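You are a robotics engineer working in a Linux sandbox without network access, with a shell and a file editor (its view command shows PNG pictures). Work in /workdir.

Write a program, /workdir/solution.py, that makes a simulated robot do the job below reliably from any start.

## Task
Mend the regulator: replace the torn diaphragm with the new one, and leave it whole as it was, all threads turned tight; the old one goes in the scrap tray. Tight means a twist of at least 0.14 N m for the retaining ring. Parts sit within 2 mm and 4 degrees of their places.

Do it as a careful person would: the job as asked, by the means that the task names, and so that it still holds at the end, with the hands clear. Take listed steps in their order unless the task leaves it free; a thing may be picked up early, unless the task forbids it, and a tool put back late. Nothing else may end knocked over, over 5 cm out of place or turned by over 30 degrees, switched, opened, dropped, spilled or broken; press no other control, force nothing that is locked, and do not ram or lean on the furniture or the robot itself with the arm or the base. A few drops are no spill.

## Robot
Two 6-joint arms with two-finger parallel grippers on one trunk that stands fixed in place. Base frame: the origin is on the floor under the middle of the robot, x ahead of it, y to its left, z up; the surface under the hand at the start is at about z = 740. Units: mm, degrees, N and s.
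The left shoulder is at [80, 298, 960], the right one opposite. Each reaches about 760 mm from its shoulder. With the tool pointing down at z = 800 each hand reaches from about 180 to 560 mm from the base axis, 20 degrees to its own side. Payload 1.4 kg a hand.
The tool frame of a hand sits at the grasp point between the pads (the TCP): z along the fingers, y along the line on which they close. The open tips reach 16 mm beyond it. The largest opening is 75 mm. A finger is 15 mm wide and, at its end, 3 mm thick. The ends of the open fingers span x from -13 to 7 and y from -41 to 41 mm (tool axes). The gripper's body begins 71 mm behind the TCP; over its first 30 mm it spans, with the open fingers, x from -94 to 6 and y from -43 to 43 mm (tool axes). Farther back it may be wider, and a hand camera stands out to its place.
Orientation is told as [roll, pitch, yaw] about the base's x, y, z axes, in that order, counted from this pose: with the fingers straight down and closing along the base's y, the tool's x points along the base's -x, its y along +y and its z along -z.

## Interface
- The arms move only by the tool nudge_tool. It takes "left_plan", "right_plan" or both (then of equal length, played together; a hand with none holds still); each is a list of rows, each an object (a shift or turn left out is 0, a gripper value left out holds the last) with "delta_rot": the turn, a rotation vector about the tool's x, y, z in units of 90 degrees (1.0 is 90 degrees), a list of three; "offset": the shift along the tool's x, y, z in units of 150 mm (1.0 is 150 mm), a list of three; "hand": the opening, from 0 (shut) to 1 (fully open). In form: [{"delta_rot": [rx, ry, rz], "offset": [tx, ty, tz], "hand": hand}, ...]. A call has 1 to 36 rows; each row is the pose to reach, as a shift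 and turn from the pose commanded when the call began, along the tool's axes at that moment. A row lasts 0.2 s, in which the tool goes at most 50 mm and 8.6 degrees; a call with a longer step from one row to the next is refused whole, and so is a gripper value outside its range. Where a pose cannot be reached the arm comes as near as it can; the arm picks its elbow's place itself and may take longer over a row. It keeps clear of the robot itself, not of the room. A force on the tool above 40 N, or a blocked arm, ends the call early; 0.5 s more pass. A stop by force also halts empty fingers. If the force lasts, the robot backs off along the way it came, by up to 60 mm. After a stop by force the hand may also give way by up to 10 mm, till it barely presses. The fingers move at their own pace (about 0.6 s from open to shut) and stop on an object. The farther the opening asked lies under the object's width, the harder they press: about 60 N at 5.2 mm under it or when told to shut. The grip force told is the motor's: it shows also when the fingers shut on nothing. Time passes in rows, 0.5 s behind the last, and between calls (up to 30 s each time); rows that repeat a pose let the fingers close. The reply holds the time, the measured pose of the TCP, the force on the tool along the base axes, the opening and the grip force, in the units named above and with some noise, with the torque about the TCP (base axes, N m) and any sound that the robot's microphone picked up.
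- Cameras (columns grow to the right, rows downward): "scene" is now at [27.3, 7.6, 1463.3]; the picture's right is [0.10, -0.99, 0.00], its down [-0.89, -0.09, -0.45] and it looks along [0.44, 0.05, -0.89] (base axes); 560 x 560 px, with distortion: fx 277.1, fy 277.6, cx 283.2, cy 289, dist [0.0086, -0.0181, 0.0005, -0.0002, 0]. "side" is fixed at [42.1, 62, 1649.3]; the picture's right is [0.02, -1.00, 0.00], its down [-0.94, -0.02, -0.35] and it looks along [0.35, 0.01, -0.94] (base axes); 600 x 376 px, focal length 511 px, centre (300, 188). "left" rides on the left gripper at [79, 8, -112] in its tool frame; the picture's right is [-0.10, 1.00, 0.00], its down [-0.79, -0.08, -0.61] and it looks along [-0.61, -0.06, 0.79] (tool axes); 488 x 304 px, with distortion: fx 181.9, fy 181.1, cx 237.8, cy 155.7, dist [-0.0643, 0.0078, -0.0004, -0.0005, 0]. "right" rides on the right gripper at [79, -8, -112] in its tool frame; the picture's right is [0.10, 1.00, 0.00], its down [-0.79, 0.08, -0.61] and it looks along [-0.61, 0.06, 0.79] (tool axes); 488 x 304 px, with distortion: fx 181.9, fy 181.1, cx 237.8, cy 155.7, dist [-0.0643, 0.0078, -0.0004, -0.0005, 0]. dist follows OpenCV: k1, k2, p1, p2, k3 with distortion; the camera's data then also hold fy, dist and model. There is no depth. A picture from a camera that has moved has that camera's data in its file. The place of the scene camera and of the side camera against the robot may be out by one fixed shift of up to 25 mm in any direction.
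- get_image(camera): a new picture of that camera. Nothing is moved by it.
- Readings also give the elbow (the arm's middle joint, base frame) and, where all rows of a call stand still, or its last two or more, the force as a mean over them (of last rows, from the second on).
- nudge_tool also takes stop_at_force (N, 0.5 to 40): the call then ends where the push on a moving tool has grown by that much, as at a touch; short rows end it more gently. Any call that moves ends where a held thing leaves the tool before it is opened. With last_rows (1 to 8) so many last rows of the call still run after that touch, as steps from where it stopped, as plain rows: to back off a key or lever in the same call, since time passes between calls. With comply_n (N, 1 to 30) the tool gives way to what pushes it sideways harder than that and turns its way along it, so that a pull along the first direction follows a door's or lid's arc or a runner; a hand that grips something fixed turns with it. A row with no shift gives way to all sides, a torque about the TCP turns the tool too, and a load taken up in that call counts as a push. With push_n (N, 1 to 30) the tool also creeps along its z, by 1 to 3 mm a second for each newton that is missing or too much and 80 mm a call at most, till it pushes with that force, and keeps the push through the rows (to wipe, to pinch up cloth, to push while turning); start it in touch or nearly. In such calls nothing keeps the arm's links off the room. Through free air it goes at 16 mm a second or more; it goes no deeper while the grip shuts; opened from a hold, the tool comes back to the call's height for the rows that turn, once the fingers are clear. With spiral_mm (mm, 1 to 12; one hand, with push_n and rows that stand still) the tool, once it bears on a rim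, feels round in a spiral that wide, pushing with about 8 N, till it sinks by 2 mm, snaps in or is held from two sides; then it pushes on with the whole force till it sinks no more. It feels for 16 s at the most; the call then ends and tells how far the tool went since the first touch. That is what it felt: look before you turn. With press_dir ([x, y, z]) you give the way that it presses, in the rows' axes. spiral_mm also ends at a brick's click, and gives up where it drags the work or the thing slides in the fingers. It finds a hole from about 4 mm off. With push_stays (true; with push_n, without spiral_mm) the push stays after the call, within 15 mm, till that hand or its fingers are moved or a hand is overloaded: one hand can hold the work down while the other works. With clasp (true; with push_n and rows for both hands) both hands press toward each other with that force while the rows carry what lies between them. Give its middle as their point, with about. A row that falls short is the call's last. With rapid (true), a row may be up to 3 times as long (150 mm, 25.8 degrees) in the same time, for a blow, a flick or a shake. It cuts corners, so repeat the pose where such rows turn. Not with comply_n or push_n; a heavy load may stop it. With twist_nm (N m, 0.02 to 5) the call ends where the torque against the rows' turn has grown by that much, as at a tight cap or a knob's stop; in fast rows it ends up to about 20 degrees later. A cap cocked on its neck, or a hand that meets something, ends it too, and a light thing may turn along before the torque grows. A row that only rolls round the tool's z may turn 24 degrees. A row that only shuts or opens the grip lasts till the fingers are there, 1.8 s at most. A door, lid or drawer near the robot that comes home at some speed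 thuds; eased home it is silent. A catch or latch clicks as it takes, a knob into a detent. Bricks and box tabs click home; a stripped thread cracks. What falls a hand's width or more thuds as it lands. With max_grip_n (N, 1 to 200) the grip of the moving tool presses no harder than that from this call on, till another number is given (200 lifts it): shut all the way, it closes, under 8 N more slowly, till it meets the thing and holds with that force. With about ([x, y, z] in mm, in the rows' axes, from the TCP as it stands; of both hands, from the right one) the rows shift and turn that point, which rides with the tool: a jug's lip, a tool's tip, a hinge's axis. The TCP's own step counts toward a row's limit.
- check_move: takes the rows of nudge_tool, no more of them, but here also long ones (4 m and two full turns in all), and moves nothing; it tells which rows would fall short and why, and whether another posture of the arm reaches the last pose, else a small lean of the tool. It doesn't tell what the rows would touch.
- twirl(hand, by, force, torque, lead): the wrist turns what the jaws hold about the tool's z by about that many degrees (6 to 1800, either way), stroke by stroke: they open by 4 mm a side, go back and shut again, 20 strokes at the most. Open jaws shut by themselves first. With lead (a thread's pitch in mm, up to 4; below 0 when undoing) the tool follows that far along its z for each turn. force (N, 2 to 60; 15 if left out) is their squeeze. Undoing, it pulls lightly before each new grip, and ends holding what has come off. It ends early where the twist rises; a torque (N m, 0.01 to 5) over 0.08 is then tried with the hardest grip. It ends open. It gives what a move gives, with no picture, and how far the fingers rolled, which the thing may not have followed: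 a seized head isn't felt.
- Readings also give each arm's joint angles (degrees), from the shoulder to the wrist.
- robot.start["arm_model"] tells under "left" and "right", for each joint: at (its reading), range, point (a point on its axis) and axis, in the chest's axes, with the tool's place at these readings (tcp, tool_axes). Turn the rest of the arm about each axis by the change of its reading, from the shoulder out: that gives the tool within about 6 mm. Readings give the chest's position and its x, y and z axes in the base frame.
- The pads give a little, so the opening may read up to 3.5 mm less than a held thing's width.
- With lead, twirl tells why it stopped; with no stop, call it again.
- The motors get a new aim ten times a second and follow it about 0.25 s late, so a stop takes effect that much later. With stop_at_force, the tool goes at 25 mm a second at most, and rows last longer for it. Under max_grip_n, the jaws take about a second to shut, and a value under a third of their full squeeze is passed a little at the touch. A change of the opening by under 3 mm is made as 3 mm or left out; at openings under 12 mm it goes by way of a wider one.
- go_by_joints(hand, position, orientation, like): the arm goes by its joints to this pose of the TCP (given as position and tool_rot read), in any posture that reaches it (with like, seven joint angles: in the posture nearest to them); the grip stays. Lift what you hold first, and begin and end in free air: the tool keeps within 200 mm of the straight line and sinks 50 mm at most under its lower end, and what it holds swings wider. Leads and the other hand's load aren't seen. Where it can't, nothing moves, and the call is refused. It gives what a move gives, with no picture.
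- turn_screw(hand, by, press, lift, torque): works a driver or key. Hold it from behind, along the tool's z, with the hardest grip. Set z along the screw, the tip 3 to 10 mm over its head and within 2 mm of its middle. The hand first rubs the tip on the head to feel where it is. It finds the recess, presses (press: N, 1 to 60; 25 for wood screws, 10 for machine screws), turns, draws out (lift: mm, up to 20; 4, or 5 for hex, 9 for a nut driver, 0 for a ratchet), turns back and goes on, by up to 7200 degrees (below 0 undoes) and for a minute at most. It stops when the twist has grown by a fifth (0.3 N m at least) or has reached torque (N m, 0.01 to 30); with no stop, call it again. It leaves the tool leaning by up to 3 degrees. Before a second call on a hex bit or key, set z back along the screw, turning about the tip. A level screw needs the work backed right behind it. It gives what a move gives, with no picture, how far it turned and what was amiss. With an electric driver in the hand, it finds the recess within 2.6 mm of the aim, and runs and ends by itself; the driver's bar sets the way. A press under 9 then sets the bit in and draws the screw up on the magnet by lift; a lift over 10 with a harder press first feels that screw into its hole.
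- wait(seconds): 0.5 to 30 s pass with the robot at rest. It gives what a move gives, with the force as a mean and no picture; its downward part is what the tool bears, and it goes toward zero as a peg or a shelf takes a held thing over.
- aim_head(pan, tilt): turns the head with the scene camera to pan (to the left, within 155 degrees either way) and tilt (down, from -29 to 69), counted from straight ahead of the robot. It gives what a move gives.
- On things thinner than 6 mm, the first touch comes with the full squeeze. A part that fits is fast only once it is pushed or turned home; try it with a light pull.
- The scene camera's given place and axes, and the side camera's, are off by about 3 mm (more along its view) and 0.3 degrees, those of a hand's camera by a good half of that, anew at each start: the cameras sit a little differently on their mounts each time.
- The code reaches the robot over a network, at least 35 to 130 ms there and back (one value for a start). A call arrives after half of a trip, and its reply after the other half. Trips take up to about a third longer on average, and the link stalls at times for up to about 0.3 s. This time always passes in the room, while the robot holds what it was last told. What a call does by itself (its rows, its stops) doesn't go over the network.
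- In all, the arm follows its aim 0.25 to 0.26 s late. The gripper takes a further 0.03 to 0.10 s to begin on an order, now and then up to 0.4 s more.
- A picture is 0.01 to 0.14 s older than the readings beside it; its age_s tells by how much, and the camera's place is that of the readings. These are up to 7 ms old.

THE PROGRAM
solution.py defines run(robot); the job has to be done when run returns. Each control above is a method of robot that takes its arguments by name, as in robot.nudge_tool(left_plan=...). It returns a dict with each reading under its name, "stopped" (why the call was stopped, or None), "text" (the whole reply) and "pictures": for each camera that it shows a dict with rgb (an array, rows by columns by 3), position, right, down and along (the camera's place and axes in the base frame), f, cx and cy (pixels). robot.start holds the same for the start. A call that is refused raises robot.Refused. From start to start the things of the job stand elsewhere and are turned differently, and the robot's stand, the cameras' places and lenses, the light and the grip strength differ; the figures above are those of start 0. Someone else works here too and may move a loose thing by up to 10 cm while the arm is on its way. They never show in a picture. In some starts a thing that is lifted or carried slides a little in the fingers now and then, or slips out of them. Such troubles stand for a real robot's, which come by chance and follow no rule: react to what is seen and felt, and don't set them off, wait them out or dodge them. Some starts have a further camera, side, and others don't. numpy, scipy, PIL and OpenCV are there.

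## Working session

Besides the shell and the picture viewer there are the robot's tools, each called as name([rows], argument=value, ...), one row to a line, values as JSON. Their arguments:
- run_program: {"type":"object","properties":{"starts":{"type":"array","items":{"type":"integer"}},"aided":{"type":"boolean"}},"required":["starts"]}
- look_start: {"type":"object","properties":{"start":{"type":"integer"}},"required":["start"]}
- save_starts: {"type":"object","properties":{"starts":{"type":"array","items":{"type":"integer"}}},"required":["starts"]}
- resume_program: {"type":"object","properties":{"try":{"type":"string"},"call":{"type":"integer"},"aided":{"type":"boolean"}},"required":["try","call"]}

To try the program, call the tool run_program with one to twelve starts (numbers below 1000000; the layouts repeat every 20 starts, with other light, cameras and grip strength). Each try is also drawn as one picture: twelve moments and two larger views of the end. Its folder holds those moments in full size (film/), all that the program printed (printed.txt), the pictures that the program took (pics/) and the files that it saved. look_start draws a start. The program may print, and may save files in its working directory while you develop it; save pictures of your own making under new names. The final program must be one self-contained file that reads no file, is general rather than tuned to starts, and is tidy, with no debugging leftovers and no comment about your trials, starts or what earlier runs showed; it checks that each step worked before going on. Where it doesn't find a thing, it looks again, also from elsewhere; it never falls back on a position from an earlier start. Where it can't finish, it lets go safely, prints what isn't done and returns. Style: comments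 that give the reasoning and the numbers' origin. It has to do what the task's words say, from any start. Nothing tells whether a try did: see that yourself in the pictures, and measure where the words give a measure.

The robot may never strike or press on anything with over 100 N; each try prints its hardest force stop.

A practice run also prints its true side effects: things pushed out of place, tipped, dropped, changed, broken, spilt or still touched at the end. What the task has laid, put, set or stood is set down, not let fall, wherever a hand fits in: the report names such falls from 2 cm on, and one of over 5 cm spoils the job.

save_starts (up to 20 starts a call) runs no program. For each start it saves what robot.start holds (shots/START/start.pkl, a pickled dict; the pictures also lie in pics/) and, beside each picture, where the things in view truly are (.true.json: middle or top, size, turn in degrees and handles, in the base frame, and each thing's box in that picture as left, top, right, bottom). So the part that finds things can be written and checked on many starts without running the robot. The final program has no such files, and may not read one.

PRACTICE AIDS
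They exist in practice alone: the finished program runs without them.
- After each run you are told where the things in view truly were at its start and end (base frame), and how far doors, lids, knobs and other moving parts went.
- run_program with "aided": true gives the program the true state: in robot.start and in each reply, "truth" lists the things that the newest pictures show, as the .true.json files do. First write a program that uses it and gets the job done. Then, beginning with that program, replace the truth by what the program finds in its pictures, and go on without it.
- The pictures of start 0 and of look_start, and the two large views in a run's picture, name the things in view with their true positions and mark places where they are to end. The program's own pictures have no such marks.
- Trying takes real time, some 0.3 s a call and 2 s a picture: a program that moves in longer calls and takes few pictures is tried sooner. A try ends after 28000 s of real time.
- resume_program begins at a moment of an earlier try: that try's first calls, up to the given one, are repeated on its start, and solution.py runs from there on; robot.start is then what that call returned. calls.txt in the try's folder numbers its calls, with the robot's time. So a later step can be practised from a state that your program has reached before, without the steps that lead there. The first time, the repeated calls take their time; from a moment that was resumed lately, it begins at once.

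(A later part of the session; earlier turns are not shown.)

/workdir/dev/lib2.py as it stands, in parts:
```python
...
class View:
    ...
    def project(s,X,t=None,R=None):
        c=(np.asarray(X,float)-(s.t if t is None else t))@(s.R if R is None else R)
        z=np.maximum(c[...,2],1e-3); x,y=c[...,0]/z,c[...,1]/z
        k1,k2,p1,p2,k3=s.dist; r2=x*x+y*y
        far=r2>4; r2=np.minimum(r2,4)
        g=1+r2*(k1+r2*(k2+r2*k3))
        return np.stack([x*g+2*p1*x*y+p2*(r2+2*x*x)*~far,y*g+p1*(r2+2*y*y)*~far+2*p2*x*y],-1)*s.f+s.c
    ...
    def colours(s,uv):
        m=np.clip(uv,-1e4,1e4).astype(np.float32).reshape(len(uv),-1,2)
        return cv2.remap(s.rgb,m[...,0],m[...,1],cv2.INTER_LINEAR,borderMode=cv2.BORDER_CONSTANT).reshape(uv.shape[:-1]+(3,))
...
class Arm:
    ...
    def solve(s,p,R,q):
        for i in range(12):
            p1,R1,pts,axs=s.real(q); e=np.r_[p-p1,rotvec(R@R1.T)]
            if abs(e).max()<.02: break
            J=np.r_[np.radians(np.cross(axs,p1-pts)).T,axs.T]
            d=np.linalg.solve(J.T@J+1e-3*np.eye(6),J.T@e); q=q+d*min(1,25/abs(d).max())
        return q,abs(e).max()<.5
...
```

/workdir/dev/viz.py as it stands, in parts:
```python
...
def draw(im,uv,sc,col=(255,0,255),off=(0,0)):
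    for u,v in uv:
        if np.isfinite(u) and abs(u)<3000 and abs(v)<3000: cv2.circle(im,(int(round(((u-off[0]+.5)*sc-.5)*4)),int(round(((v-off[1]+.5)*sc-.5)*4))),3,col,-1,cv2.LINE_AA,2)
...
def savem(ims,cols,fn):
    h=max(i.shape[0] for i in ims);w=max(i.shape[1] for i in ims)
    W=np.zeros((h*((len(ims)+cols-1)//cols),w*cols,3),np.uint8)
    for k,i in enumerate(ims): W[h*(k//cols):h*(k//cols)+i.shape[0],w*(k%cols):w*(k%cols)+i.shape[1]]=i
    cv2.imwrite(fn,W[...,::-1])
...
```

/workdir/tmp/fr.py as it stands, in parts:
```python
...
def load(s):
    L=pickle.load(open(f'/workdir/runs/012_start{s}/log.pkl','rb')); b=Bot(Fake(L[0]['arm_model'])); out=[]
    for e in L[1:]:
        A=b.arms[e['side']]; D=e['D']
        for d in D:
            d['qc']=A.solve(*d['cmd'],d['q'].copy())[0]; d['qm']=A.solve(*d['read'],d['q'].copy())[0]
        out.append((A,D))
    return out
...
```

View /workdir/tmp/a.png

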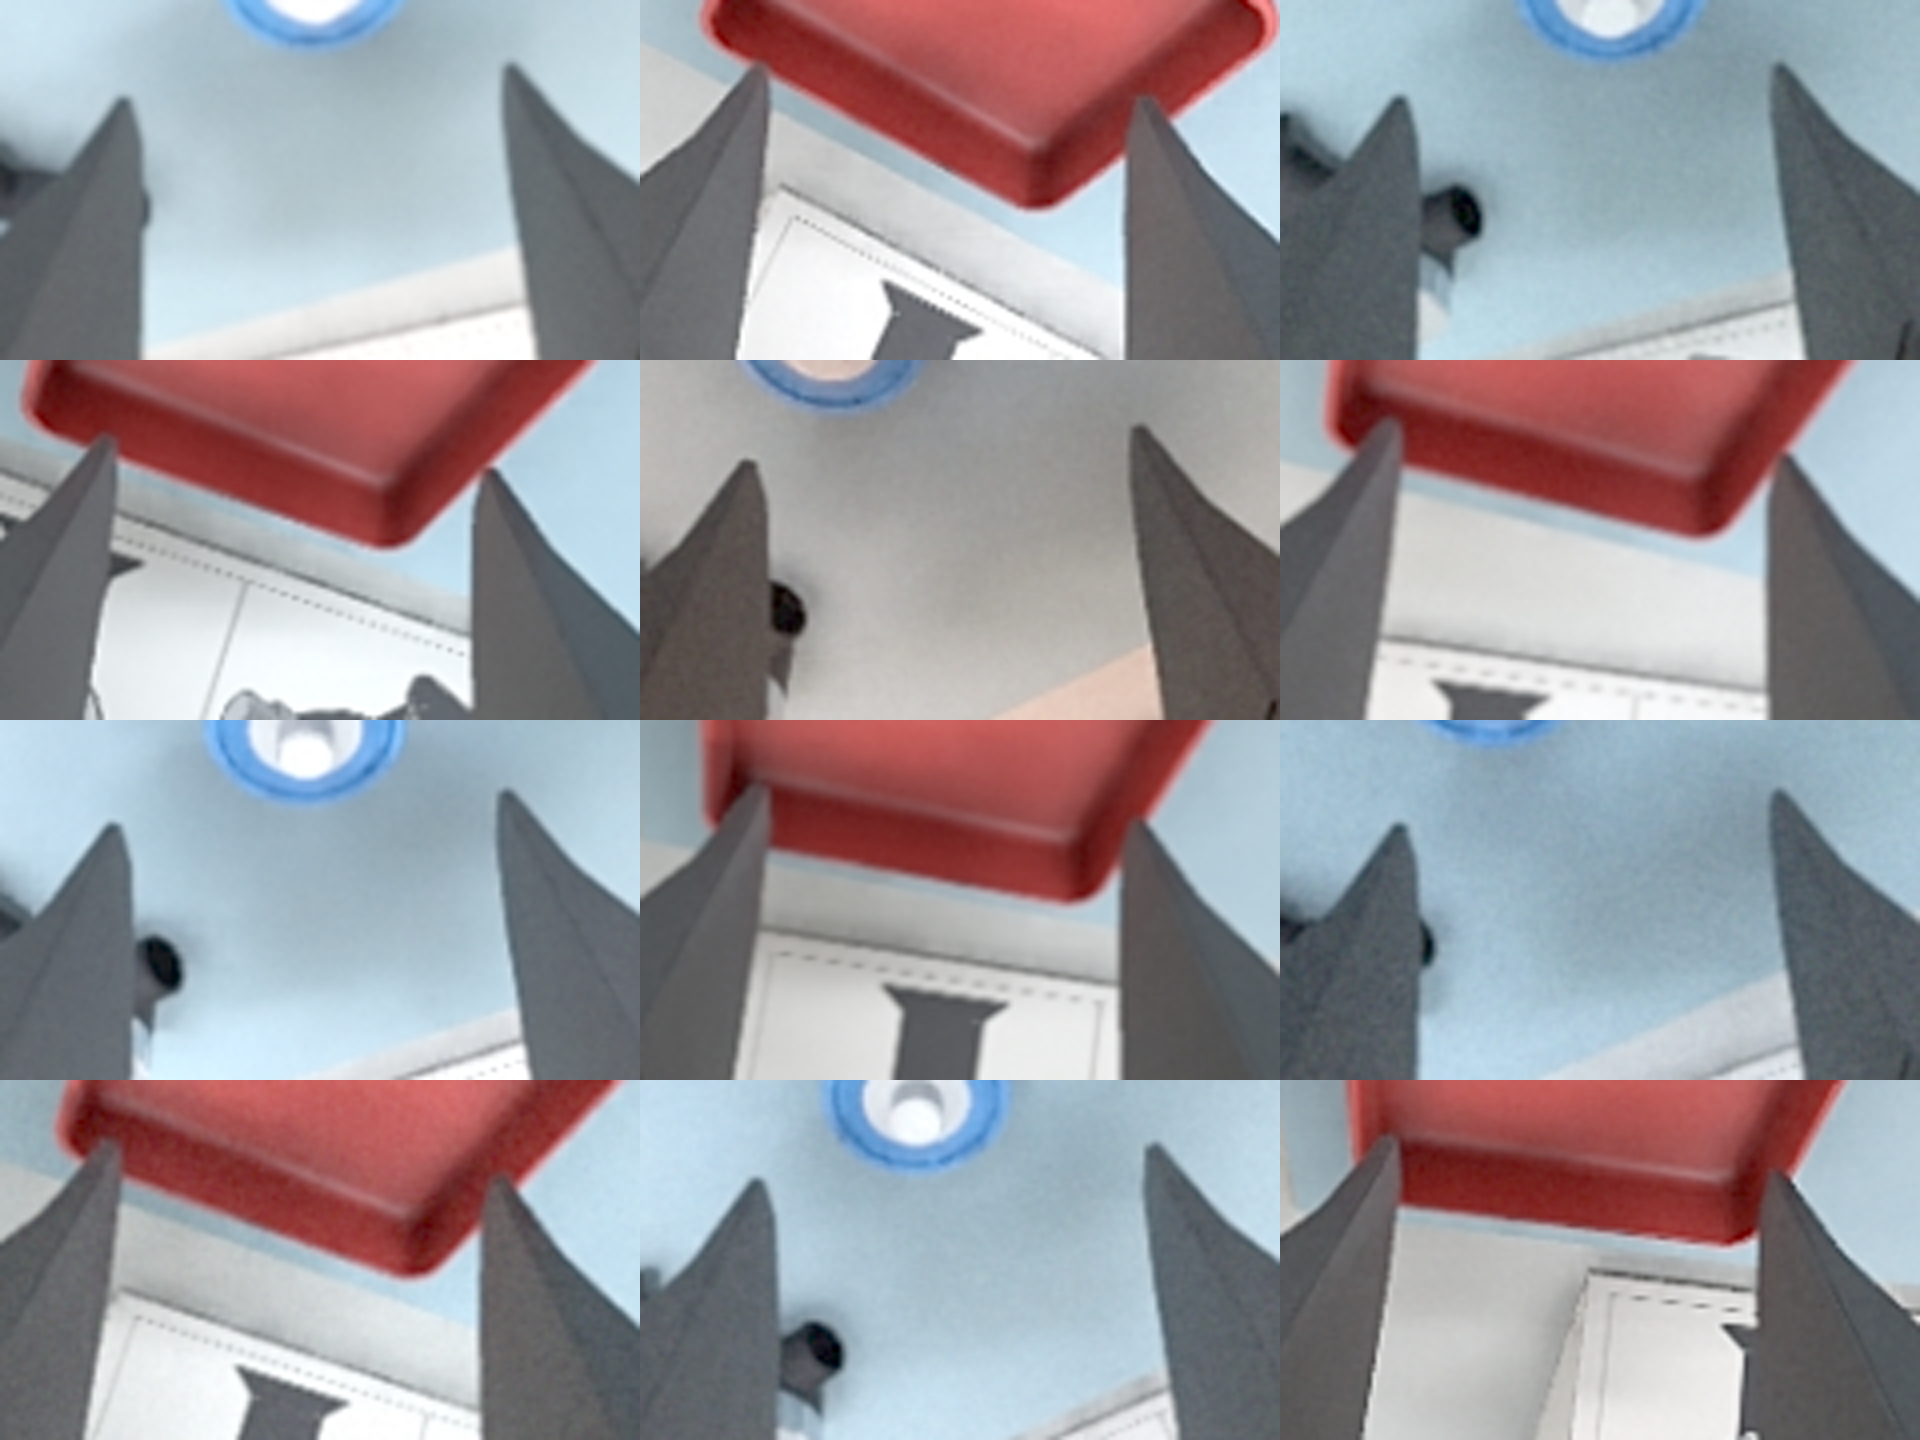

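```bash
cd /workdir; cat > tmp/fing.py <<'EOF'
import sys; sys.path.insert(0,'/workdir/dev')
from lib2 import *
import viz
S=[]
def add(pic,h,w,key):
    v=View(pic); s=1 if h=='left' else -1
    v.t=np.array([79.15,7.85*s,-112.4]); v.R=Rot.from_euler('xyz',[-37.72,0,90+5.6*s],degrees=True).as_matrix(); S.append((v,w,key))
for s in range(20):
    d=pickle.load(open(f'shots/{s}/start.pkl','rb'))
    for h in('left','right'): add(d['pictures'][h],h,d[h+'_width'],(s,h))
for s in (0,3,7,11,12,18):
    for e in pickle.load(open(f'runs/007_start{s}/log.pkl','rb'))[1:]:
        if e['reading'][e['cam']+'_width']>20: add(e['pic'],e['cam'],e['reading'][e['cam']+'_width'],(s,e['cam']))
XS=6.5
# outline: outer edge (on x=XS) from base to tip, then inner edge (on the pad plane)
zo=np.array([-50,-40,-32,-24,-16,-8,0,5,10,14.]); yo=np.interp(-zo,[-16,0,25,58],[1.5,4,9,24])
xi=np.array([4,0,-4,-8,-12,-18,-24,-32,-42.]); zi=np.interp(-xi,[-6,5,9,35,80],[16,16,12,-25,-58])
def curve(w,sg,yo,xi,zi): return np.r_[np.c_[np.full(len(zo),XS),sg*(w/2+yo),zo],np.c_[xi,np.full(len(xi),sg*w/2),zi]]
def meas(v,X,sg,t,reach):
    u=v.project(X,t); tg=np.gradient(u,axis=0); k=len(zo)
    tg[k-1]=u[k-1]-u[k-2]; tg[k]=u[k+1]-u[k]
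    tg/=np.linalg.norm(tg,axis=1)[:,None]; n=np.c_[-tg[:,1],tg[:,0]]*sg
    s=np.arange(-reach,reach+.01,.25); c=v.colours(u[:,None]+s[None,:,None]*n[:,None]).mean(2)
    g=np.gradient(gaussian_filter1d(c,2,axis=1),axis=1); k=np.argmax(g[:,2:-2],1)+2; i=np.arange(len(k))
    l,m,r=g[i,k-1],g[i,k],g[i,k+1]; d=s[k]+.125*(l-r)/np.minimum(l-2*m+r,-1e-9)
    return u+d[:,None]*n,n,(m>3)&(abs(d)<reach-.6)&(c[:,0]<110)
keys=sorted({k for _,_,k in S}); T={k:np.zeros(3) for k in keys}
for it,reach in enumerate((9,7,5,3,3,3,3,3)):
    M=[]
    for v,w,k in S:
        for sg in(1,-1): M.append((v,w,k,sg)+meas(v,curve(w,sg,yo,xi,zi),sg,v.t+T[k],reach))
    def res(m,t,yo=yo,xi=xi,zi=zi):
        v,w,k,sg,uv,n,ok=m; return np.where(ok,((v.project(curve(w,sg,yo,xi,zi),v.t+t)-uv)*n).sum(1),np.nan)
    r=np.array([res(m,T[m[2]]) for m in M]); med=np.nan_to_num(np.nanmedian(r,0)); k=len(zo)
    a=np.nanmedian(np.array([res(m,T[m[2]],yo=yo+.1) for m in M])-r,0)[:k]/.1; yo=yo-med[:k]/a
    tg=np.c_[np.gradient(xi),np.gradient(zi)]; nn=np.c_[tg[:,1],-tg[:,0]]/np.linalg.norm(tg,axis=1)[:,None]
    a=np.nanmedian(np.array([res(m,T[m[2]],yo=yo,xi=xi+.1*nn[:,0],zi=zi+.1*nn[:,1])-res(m,T[m[2]],yo=yo) for m in M]),0)[k:]/.1
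    d=np.clip(-med[k:]*a/(a*a+.003),-3,3); xi,zi=xi+d*nn[:,0],zi+d*nn[:,1]
    for key in keys:
        mm=[m for m in M if m[2]==key]
        for j in range(3):
            f=lambda t:np.nan_to_num(np.concatenate([res(m,t,yo,xi,zi) for m in mm])); r=f(T[key]); J=np.stack([(f(T[key]+e*.01)-r)/.01 for e in np.eye(3)],1); w=1/(1+(r/(reach/8))**2)**2
            T[key]=T[key]-np.linalg.solve(J.T@(J*w[:,None])+.02*np.eye(3),J.T@(w*r))
    mean=np.mean(list(T.values()),0)
    for key in keys: T[key]-=mean
    r=np.array([res(m,T[m[2]],yo,xi,zi) for m in M])
    print(it,'mean',mean,'sd',np.std(list(T.values()),0),'mad',np.nanmedian(abs(r)))
print('outer',np.c_[zo,yo].T);print('inner',np.c_[xi,zi].T);print(np.nanmedian(abs(r),0),np.isfinite(r).mean(0))
for k in keys[:8]: print(k,T[k])
ims=[]
for v,w,k in S[40::22][:9]:
    im=cv2.resize(v.rgb.astype(np.uint8)[110:240,130:350],None,fx=3,fy=3,interpolation=cv2.INTER_CUBIC)
    for sg in(1,-1): viz.draw(im,v.project(curve(w,sg,yo,xi,zi),v.t+T[k]),3,off=(130,110))
    ims.append(im)
viz.savem(ims,3,'tmp/a.png')
EOF
python tmp/fing.py 2>&1 | grep -v Warn
```

```text
0 mean [-0.1   0.22  0.15] sd [1.55 0.87 1.89] mad 0.3023089529741987
1 mean [-0.08  0.24  0.23] sd [1.61 0.93 1.98] mad 0.28748576935711245
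2 mean [-0.03  0.24  0.1 ] sd [1.6  0.93 1.96] mad 0.28179432047870767
3 mean [-0.03  0.23  0.11] sd [1.6  0.93 1.94] mad 0.2780932791502285
4 mean [-0.04  0.22  0.14] sd [1.6  0.93 1.94] mad 0.27681119817672245
5 mean [-0.05  0.22  0.16] sd [1.6  0.93 1.94] mad 0.2753854990073028
6 mean [-0.03  0.22  0.13] sd [1.6  0.93 1.94] mad 0.2752023564815891
7 mean [-0.05  0.22  0.15] sd [1.6  0.93 1.94] mad 0.27570944489361365
outer [[-50.   -40.   -32.   -24.   -16.    -8.     0.     5.    10.    14.  ]
 [ 23.41  19.55  16.19  12.8    9.46   6.95   5.5    4.63   3.7    2.99]]
inner [[  4.67   0.11  -3.59  -7.05 -11.53 -18.19 -23.24 -30.63 -38.86]
 [ 14.97  15.05  14.9   12.11   7.38  -0.68  -9.83 -21.8  -33.16]]
[0.49 0.29 0.25 0.27 0.23 0.28 0.25 0.24 0.24 0.24 0.32 0.31 0.3  0.34 0.28 0.25 0.29 0.45 0.46] [0.94 0.92 0.92 0.9  0.89 0.91 0.88 0.89 0.88 0.88 0.85 0.83 0.83 0.84 0.88 0.88 0.87 0.92 0.65]
(0, 'left') [-0.37 -1.63  0.5 ]
(0, 'right') [-0.15 -0.47 -0.83]
(1, 'left') [-0.33 -0.79 -1.55]
(1, 'right') [ 1.48 -0.06 -2.04]
(2, 'left') [-0.65  0.14  0.88]
(2, 'right') [ 1.79 -0.48  1.44]
(3, 'left') [ 0.74  0.07 -2.19]
(3, 'right') [2.2  1.99 0.34]
```

View /workdir/tmp/a.png

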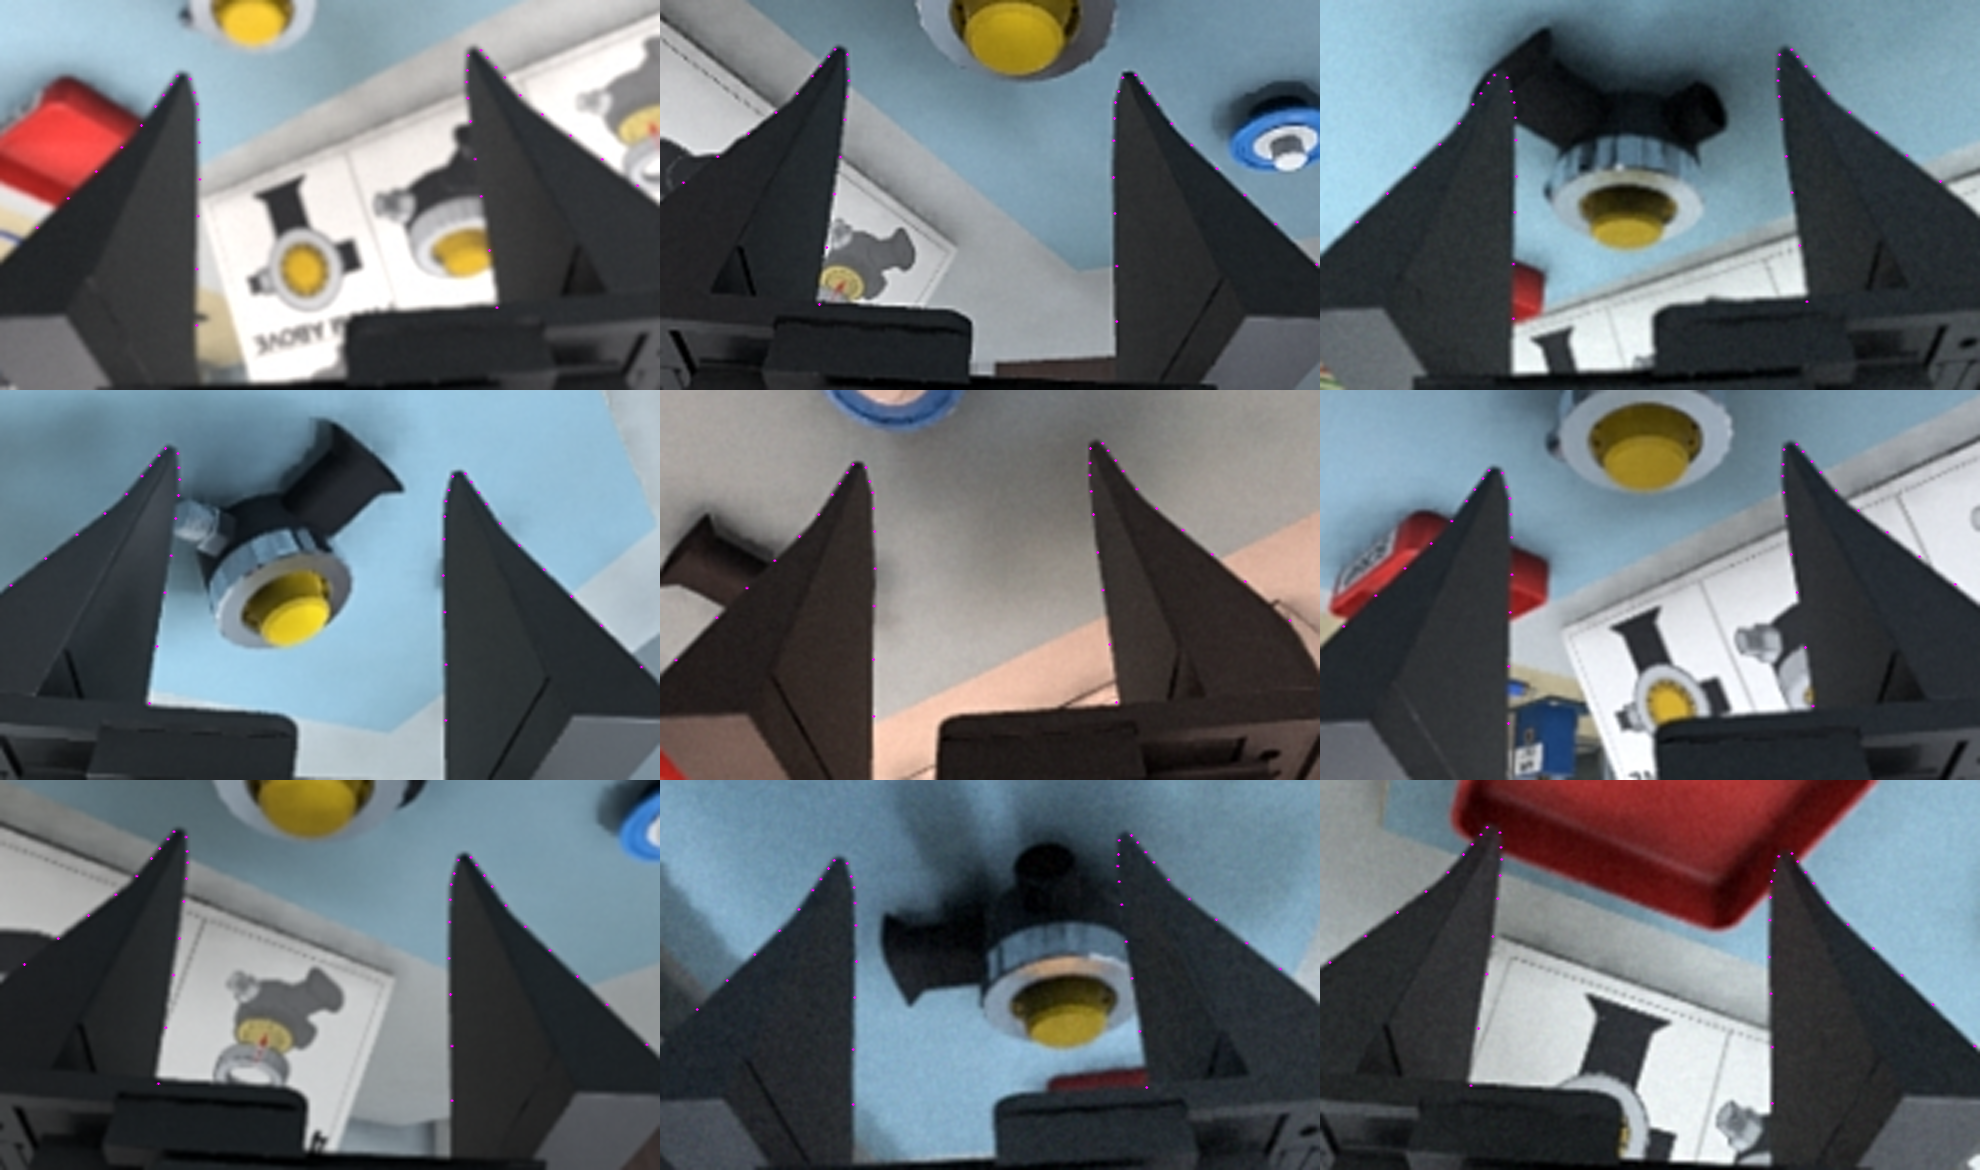

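```bash
cd /workdir; ls; ls dev tmp runs; cat dev/lib2.py
```

```text
dev
pics
runs
shots
solution.py
start0
tmp
dev:
e1.py
e10.py
e11.py
e12.py
e2.py
e3.py
e4.py
e5.py
e6.py
e7.py
e8.py
e9.py
geo.py
ik.py
lib0.py
lib1.py
lib2.py
mont.py
vis0.py
viz.py

runs:
002_start17
003_start17
004_start17
005_start17
006_start17
007_start0
007_start11
007_start12
007_start18
007_start3
007_start7
008_start0
009_start0
010_start0
011_start0
012_start0
012_start12
012_start7
013_start0

tmp:
a.png
b.png
cal.pkl
cal.py
cal2.py
cal3.py
cal4.py
cal5.py
fing.py
fr.py
fr2.py
kin.py
o.py
s.py
scenes.png
sides.png
import pickle, time
import numpy as np, cv2
from scipy.spatial.transform import Rotation as Rot
from scipy.ndimage import uniform_filter1d, gaussian_filter1d
np.set_printoptions(precision=2,suppress=True,linewidth=190)
R0=np.diag([-1.,1.,-1.]); UP=np.array([0,0,1.])
def rot(v): return cv2.Rodrigues(np.radians(np.asarray(v,float)))[0]
def rotvec(R): return np.degrees(Rot.from_matrix(R).as_rotvec())
def down(yaw,lean=0): return rot([0,0,yaw])@R0@rot([0,-lean,0])
MAT_Z=751.
HALF=np.array([138.2,278.2])
LOG=[]
def save(): pickle.dump(LOG,open('log.pkl','wb'))
def thing(truth,name):
    for t in truth or []:
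        if t['name']==name: return t
def tr(truth,names=('retaining ring','purge cover','regulator case','torn diaphragm','new diaphragm')):
    print('      ',' | '.join('%s %s y%s t%s'%(t['name'].split()[0][:3]+t['name'].split()[-1][:4],[int(x) for x in t['centre']],t['yaw'],t['tilt']) for t in truth or [] if t['name'] in names))
def extra(o):
    a,b=o['text'].split('time_s',1)
    return (a+b.split('head pan, tilt')[-1].split(']',1)[-1]).replace('\n',' ; ')
class View:
    def __init__(s,pic):
        s.rgb=np.asarray(pic['rgb'],np.float32); s.h,s.w=s.rgb.shape[:2]
        s.f=np.array([pic['f'],pic.get('fy',pic['f'])]); s.c=np.array([pic['cx'],pic['cy']])-.5
        s.dist=np.asarray(pic.get('dist',np.zeros(5)),float)
        s.t=np.array(pic['position'],float); s.R=Rot.from_matrix(np.array([pic['right'],pic['down'],pic['along']],float).T).as_matrix()
    def project(s,X,t=None,R=None):
        c=(np.asarray(X,float)-(s.t if t is None else t))@(s.R if R is None else R)
        z=np.maximum(c[...,2],1e-3); x,y=c[...,0]/z,c[...,1]/z
        k1,k2,p1,p2,k3=s.dist; r2=x*x+y*y
        far=r2>4; r2=np.minimum(r2,4)
        g=1+r2*(k1+r2*(k2+r2*k3))
        return np.stack([x*g+2*p1*x*y+p2*(r2+2*x*x)*~far,y*g+p1*(r2+2*y*y)*~far+2*p2*x*y],-1)*s.f+s.c
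    def inside(s,uv,m=1): return (uv[...,0]>=m)&(uv[...,1]>=m)&(uv[...,0]<=s.w-1-m)&(uv[...,1]<=s.h-1-m)
    def colours(s,uv):
        m=np.clip(uv,-1e4,1e4).astype(np.float32).reshape(len(uv),-1,2)
        return cv2.remap(s.rgb,m[...,0],m[...,1],cv2.INTER_LINEAR,borderMode=cv2.BORDER_CONSTANT).reshape(uv.shape[:-1]+(3,))
def blueness(c): return np.log((c[...,2]+4)/(c[...,0]+4))
def outline(centre,step=5):
    P,T=[],[]
    cs=HALF*np.array([[1,1],[-1,1],[-1,-1],[1,-1],[1,1]])
    for a,b in zip(cs,cs[1:]):
        n=int(np.linalg.norm(b-a)/step); P.append(np.linspace(a,b,n+1)[2:-2]); T.append(np.tile((b-a)/np.linalg.norm(b-a),(n-3,1)))
    P,T=np.vstack(P),np.vstack(T)
    return np.c_[P+centre[:2],np.full(len(P),MAT_Z)],np.c_[T,np.zeros(len(T))]
def profiles(v,X,T,reach,wide=1.):
    u=v.project(X); tg=v.project(X+T*.2)-u; ln=np.linalg.norm(tg,axis=1)+1e-9; tg/=ln[:,None]
    n=np.c_[-tg[:,1],tg[:,0]]
    n*=np.sign(((v.project(X+np.cross(T,[0,0,.2]))-u)*n).sum(1))[:,None]
    s=np.arange(-reach,reach+.01,.5)
    line=u[:,None]+s[None,:,None]*n[:,None]
    c=sum(v.colours(line+k*wide*tg[:,None]) for k in(-1,0,1))/3
    return u,n,s,c,v.inside(line,2),ln*5
def mat_colour(v,centre):
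    g=np.stack(np.meshgrid(np.linspace(-.8,.8,15),np.linspace(-.9,.9,31)),-1).reshape(-1,2)*HALF+centre[:2]
    uv=v.project(np.c_[g,np.full(len(g),MAT_Z)]); c=v.colours(uv[v.inside(uv)])
    c=c[c[:,1]>.6*np.percentile(c[:,1],85)]
    return np.median(c,0)
def mat_edges(v,centre,reach,mat):
    X,T=outline(centre)
    ok=v.inside(v.project(X),-reach); X,T=X[ok],T[ok]
    u,n,s,c,ins,scale=profiles(v,X,T,reach+6)
    m=uniform_filter1d(c,7,axis=1); a,b=m[:,:-12],m[:,12:]; s0=s[6:-6]
    drop=blueness(a)-blueness(b)
    good=(abs(blueness(a)-blueness(mat))<.13)&(drop>.11)&(drop<.65)&(b[...,1]>.6*a[...,1])&(b[...,1]<1.7*a[...,1])&(a[...,1]>.3*mat[1])&ins[:,:-12]&ins[:,12:]&(abs(s0)<=reach)
    g=-np.gradient(gaussian_filter1d(blueness(c),2,axis=1),axis=1)[:,6:-6]
    k=np.argmax(np.where(good,g,-1),1); i=np.arange(len(k)); ok=good[i,k]&(k>0)&(k<len(s0)-1)
    i,k=i[ok],k[ok]
    l,c0,r=g[i,k-1],g[i,k],g[i,k+1]; ok=(c0>=l)&(c0>=r)
    d=s0[k]+.25*(l-r)/np.minimum(l-2*c0+r,-1e-9)
    i,d=i[ok],d[ok]
    return X[i],u[i]+(d[:,None]-.4)*n[i],n[i],np.minimum(1,scale[i]*5/3)
J6=[0,1,3,4,5,6]
PLAY=np.array([.13,.39,.23,.23,.1,.19]); G=np.array([-1.5,0,11.])
PRIOR=np.r_[[2.5]*6,[.7]*6,[.12]*6,[10,10,2],[1.5]*3,[.2]*3]
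class Bot:
    def __init__(s,robot):
        s.r=robot; s.last=robot.start; s.truth=robot.start.get('truth')
        s.left,s.right=Arm(s,'left'),Arm(s,'right'); s.arms={'left':s.left,'right':s.right}
    def call(s,name,**k):
        o=getattr(s.r,name)(**k)
        if 'left_position' in o: s.last=o
        return o
    def pic(s,cam,tag=''):
        o=s.r.get_image(camera=cam); s.truth=o.get('truth')
        LOG.append(dict(tag=tag,cam=cam,pic=dict(o['pictures'][cam]),reading={k:v for k,v in s.last.items() if k!='pictures'},truth=o.get('truth')))
        return o['pictures'][cam]
class Arm:
    def __init__(s,bot,side):
        s.bot,s.side=bot,side; s.sign=1 if side=='left' else -1
        m=bot.last['arm_model'][side]; C=np.array(bot.last['chest axes']).T; c=np.array(bot.last['chest position'])
        s.q0=np.array(m['at'])[J6]; s.points=np.array(m['point'])[J6]@C.T+c; s.axes=np.array(m['axis'])[J6]@C.T
        s.axes/=np.linalg.norm(s.axes,axis=1)[:,None]
        s.tcp=C@m['tcp']+c; s.Rt=Rot.from_matrix(C@np.array(m['tool_axes']).T).as_matrix(); s.range=np.array(m['range'])[J6]
        s.lag=np.zeros(6); s.plan=None; s.x=np.zeros(27); s.P=np.diag(PRIOR**2); s.qseen=s.q0.copy(); s.qref=np.array([0,45,85,35,90,0.])
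    def __getitem__(s,k): return np.array(s.bot.last[s.side+'_'+k],float)
    @property
    def q(s): return s['joint angles'][J6]
    def chain(s,q):
        R=np.eye(3);t=np.zeros(3);pts=[];axs=[]
        for a,p,d in zip(s.axes,s.points,q-s.q0):
            pts.append(R@p+t);axs.append(R@a);Ri=rot(a*d);t=t+R@(p-Ri@p);R=R@Ri
        return R@s.tcp+t,R@s.Rt,np.array(pts),np.array(axs)
    def real(s,q,x=None):
        x=s.x if x is None else x
        p,R,pts,axs=s.chain(q+x[:6]+x[6:12]*np.radians(q-s.qref)+x[12:18])
        return p+x[18:21],R,pts+x[18:21],axs
    def reading(s): return s['position'],Rot.from_euler('xyz',s['tool_rot'],degrees=True).as_matrix()@R0
    def pose(s):
        p,R=s.reading(); p0,Ra=s.chain(s.q)[:2]; p1,Rb=s.real(s.q)[:2]; W=Rb@Ra.T
        return p1+W@(p-p0),W@R
    def solve(s,p,R,q):
        for i in range(12):
            p1,R1,pts,axs=s.real(q); e=np.r_[p-p1,rotvec(R@R1.T)]
            if abs(e).max()<.02: break
            J=np.r_[np.radians(np.cross(axs,p1-pts)).T,axs.T]
            d=np.linalg.solve(J.T@J+1e-3*np.eye(6),J.T@e); q=q+d*min(1,25/abs(d).max())
        return q,abs(e).max()<.5
    def rows(s,poses,hand=None):
        """rows that take the true tool through these poses, from the present true pose"""
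        p0,R0_=s.pose(); q,_=s.solve(p0,R0_,s.q); pa,Ra=s.chain(q+s.lag)[:2]; out=[]; lag=s.lag; q0=q
        for p,R in poses:
            qn,ok=s.solve(p,R,q); lag=np.clip(lag+4*(qn-q),-PLAY,PLAY); q=qn
            if not ok: print('NO IK',p)
            pb,Rb=s.chain(q+lag)[:2]; s.plan=(q,lag,abs(q-q0))
            out.append(dict(offset=list(Ra.T@(pb-pa)/150),delta_rot=list(rotvec(Ra.T@Rb)/90)))
            if hand is not None: out[-1]['hand']=hand
        return out
    def line(s,p,R,mm=25,deg=7):
        p0,Ra=s.pose(); p=np.asarray(p,float); w=rotvec(R@Ra.T)
        n=int(max(1,np.ceil(np.linalg.norm(p-p0)/mm),np.ceil(np.linalg.norm(w)/deg)))
        return [(p0+(p-p0)*i/n,rot(w*i/n)@Ra) for i in range(1,n+1)]
    def play(s,rows,**k):
        o=s.bot.call('nudge_tool',**{s.side+'_plan':rows},**k)
        if s.plan:
            q,lag,far=s.plan; s.plan=None
            s.lag=np.where(far>4,lag,np.clip(lag+.5*(q-s.solve(*s.pose(),s.q)[0]),-PLAY,PLAY))
        if o['stopped']: s.lag=np.zeros(6)
        return o
    def at(s): p,R=s.pose(); return p+R@G
    def to(s,g,R,tol=None,tries=4,**k):
        for i in range(tries if tol else 1):
            o=s.move(np.asarray(g,float)-R@G,R,**k); e=s.at()-g
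            if tol and np.hypot(*e[:2])<tol and abs(e[2])<1.4*tol: break
        if tol: print('  to: tries',i+1,'err',e)
        return o
    def move(s,p,R,hand=None,mm=25,deg=7,hold=0,it=1,**k):
        for i in range(it):
            rows=s.rows(s.line(p,R,mm,deg),hand); o=s.play(rows+rows[-1:]*hold,**k)
        return o
    def grip(s,hand,n=1,**k): return s.play([dict(hand=hand)]*n,**k)
    def camera(s,t,R,q,x):
        p0,Ra=s.chain(q)[:2]; p1,Rb,pts,axs=s.real(q,x); W=Rb@Ra.T
        t=p1+W@(t-p0)+Rb@x[21:24]; R=rot(Rb@x[24:27])@W@R
        Jq=np.r_[np.radians(np.cross(axs,t-pts)).T,axs.T]; J=np.zeros((6,27))
        J[:,:6]=J[:,12:18]=Jq; J[:,6:12]=Jq*np.radians(q-s.qref); J[:3,18:21]=np.eye(3); J[:3,21:24]=Rb; J[3:,24:27]=Rb
        return t,R,J
    def look(s,tag='',cal=True):
        v=View(s.bot.pic(s.side,tag)); q=s.q; t0,Rc=v.t,v.R; centre=s.bot.board
        keep=np.ones(27); keep[12:18]=np.exp(-abs(q-s.qseen).max()/15); s.qseen=q
        x0=s.x*keep; P=s.P*np.outer(keep,keep)+np.diag(PRIOR**2*(1-keep**2)); Pi=np.linalg.inv(P); x=x0.copy()
        v.t,v.R,J=s.camera(t0,Rc,q,x); H=Pi
        sd=np.sqrt(np.diag(J@P@J.T)); r=np.zeros(1)
        for reach in ((36,12,4,3) if sd[3:].max()>1.2 else (10,4,3)) if cal else ():
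            X,uv,n,w=mat_edges(v,centre,reach,mat_colour(v,centre))
            for sc in np.repeat([reach/1.5,reach/3,reach/6],2):
                res=lambda d:((v.project(X,v.t+d[:3],rot(d[3:])@v.R)-uv)*n).sum(1)
                r=res(np.zeros(6)); A=np.stack([(res(e*1e-3)-r)/1e-3 for e in np.eye(6)],1)@J
                wt=w/(1+(r/sc)**2)**2/sc**2*.6
                H=A.T@(A*wt[:,None])+Pi
                x=x-np.linalg.solve(H,A.T@(wt*r)+Pi@(x-x0))
                v.t,v.R,J=s.camera(t0,Rc,q,x)
        pa,Ra=s.pose(); s.x,s.P=x,np.linalg.inv(H); pb,Rb=s.pose()
        print('look',s.side,tag,'n',len(r),'med %.2f'%np.median(abs(r)),'change',pb-pa,rotvec(Rb@Ra.T),'sd',np.sqrt(np.diag(J@s.P@J.T)))
        LOG[-1].update(x=s.x.copy(),P=s.P.copy(),t=v.t,R=v.R,tool=(pb,Rb),board=centre)
        return v
    def st(s,tag=''):
        o=s.bot.last; p,R=s.pose(); yaw=np.degrees(np.arctan2(-R[0,1],R[1,1]))
        print(tag,'t',o['time_s'],s.side,p+R@G,'yaw %.1f'%yaw,'lean',rotvec(down(yaw).T@R)[:2]*[1,-1],'F',s['force'],'T',s['wrist_torque'],'w',s['width'],s['grasp_force'],'q',s.q,o.get('stopped') or '')
    def bearing(s,p): return np.degrees(np.arctan2(p[1]-300*s.sign,p[0]-60))
    def park(s):
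        p,R=s.pose()
        if p[2]<890: s.move([p[0],p[1],900],R)
        s.move([300,370*s.sign,960],down(0),mm=40)
    def calibrate(s,c,lean=13):
        b=s.bearing(c); u=rot([0,0,b])@[1,0,0]
        for back,z,dy in ((50,920,0),(50,880,40),(50,880,-40),(0,850,0)):
            s.move(np.r_[(c-back*u)[:2],z],down(b+dy,lean),mm=40,hold=1); s.look('cal')
```

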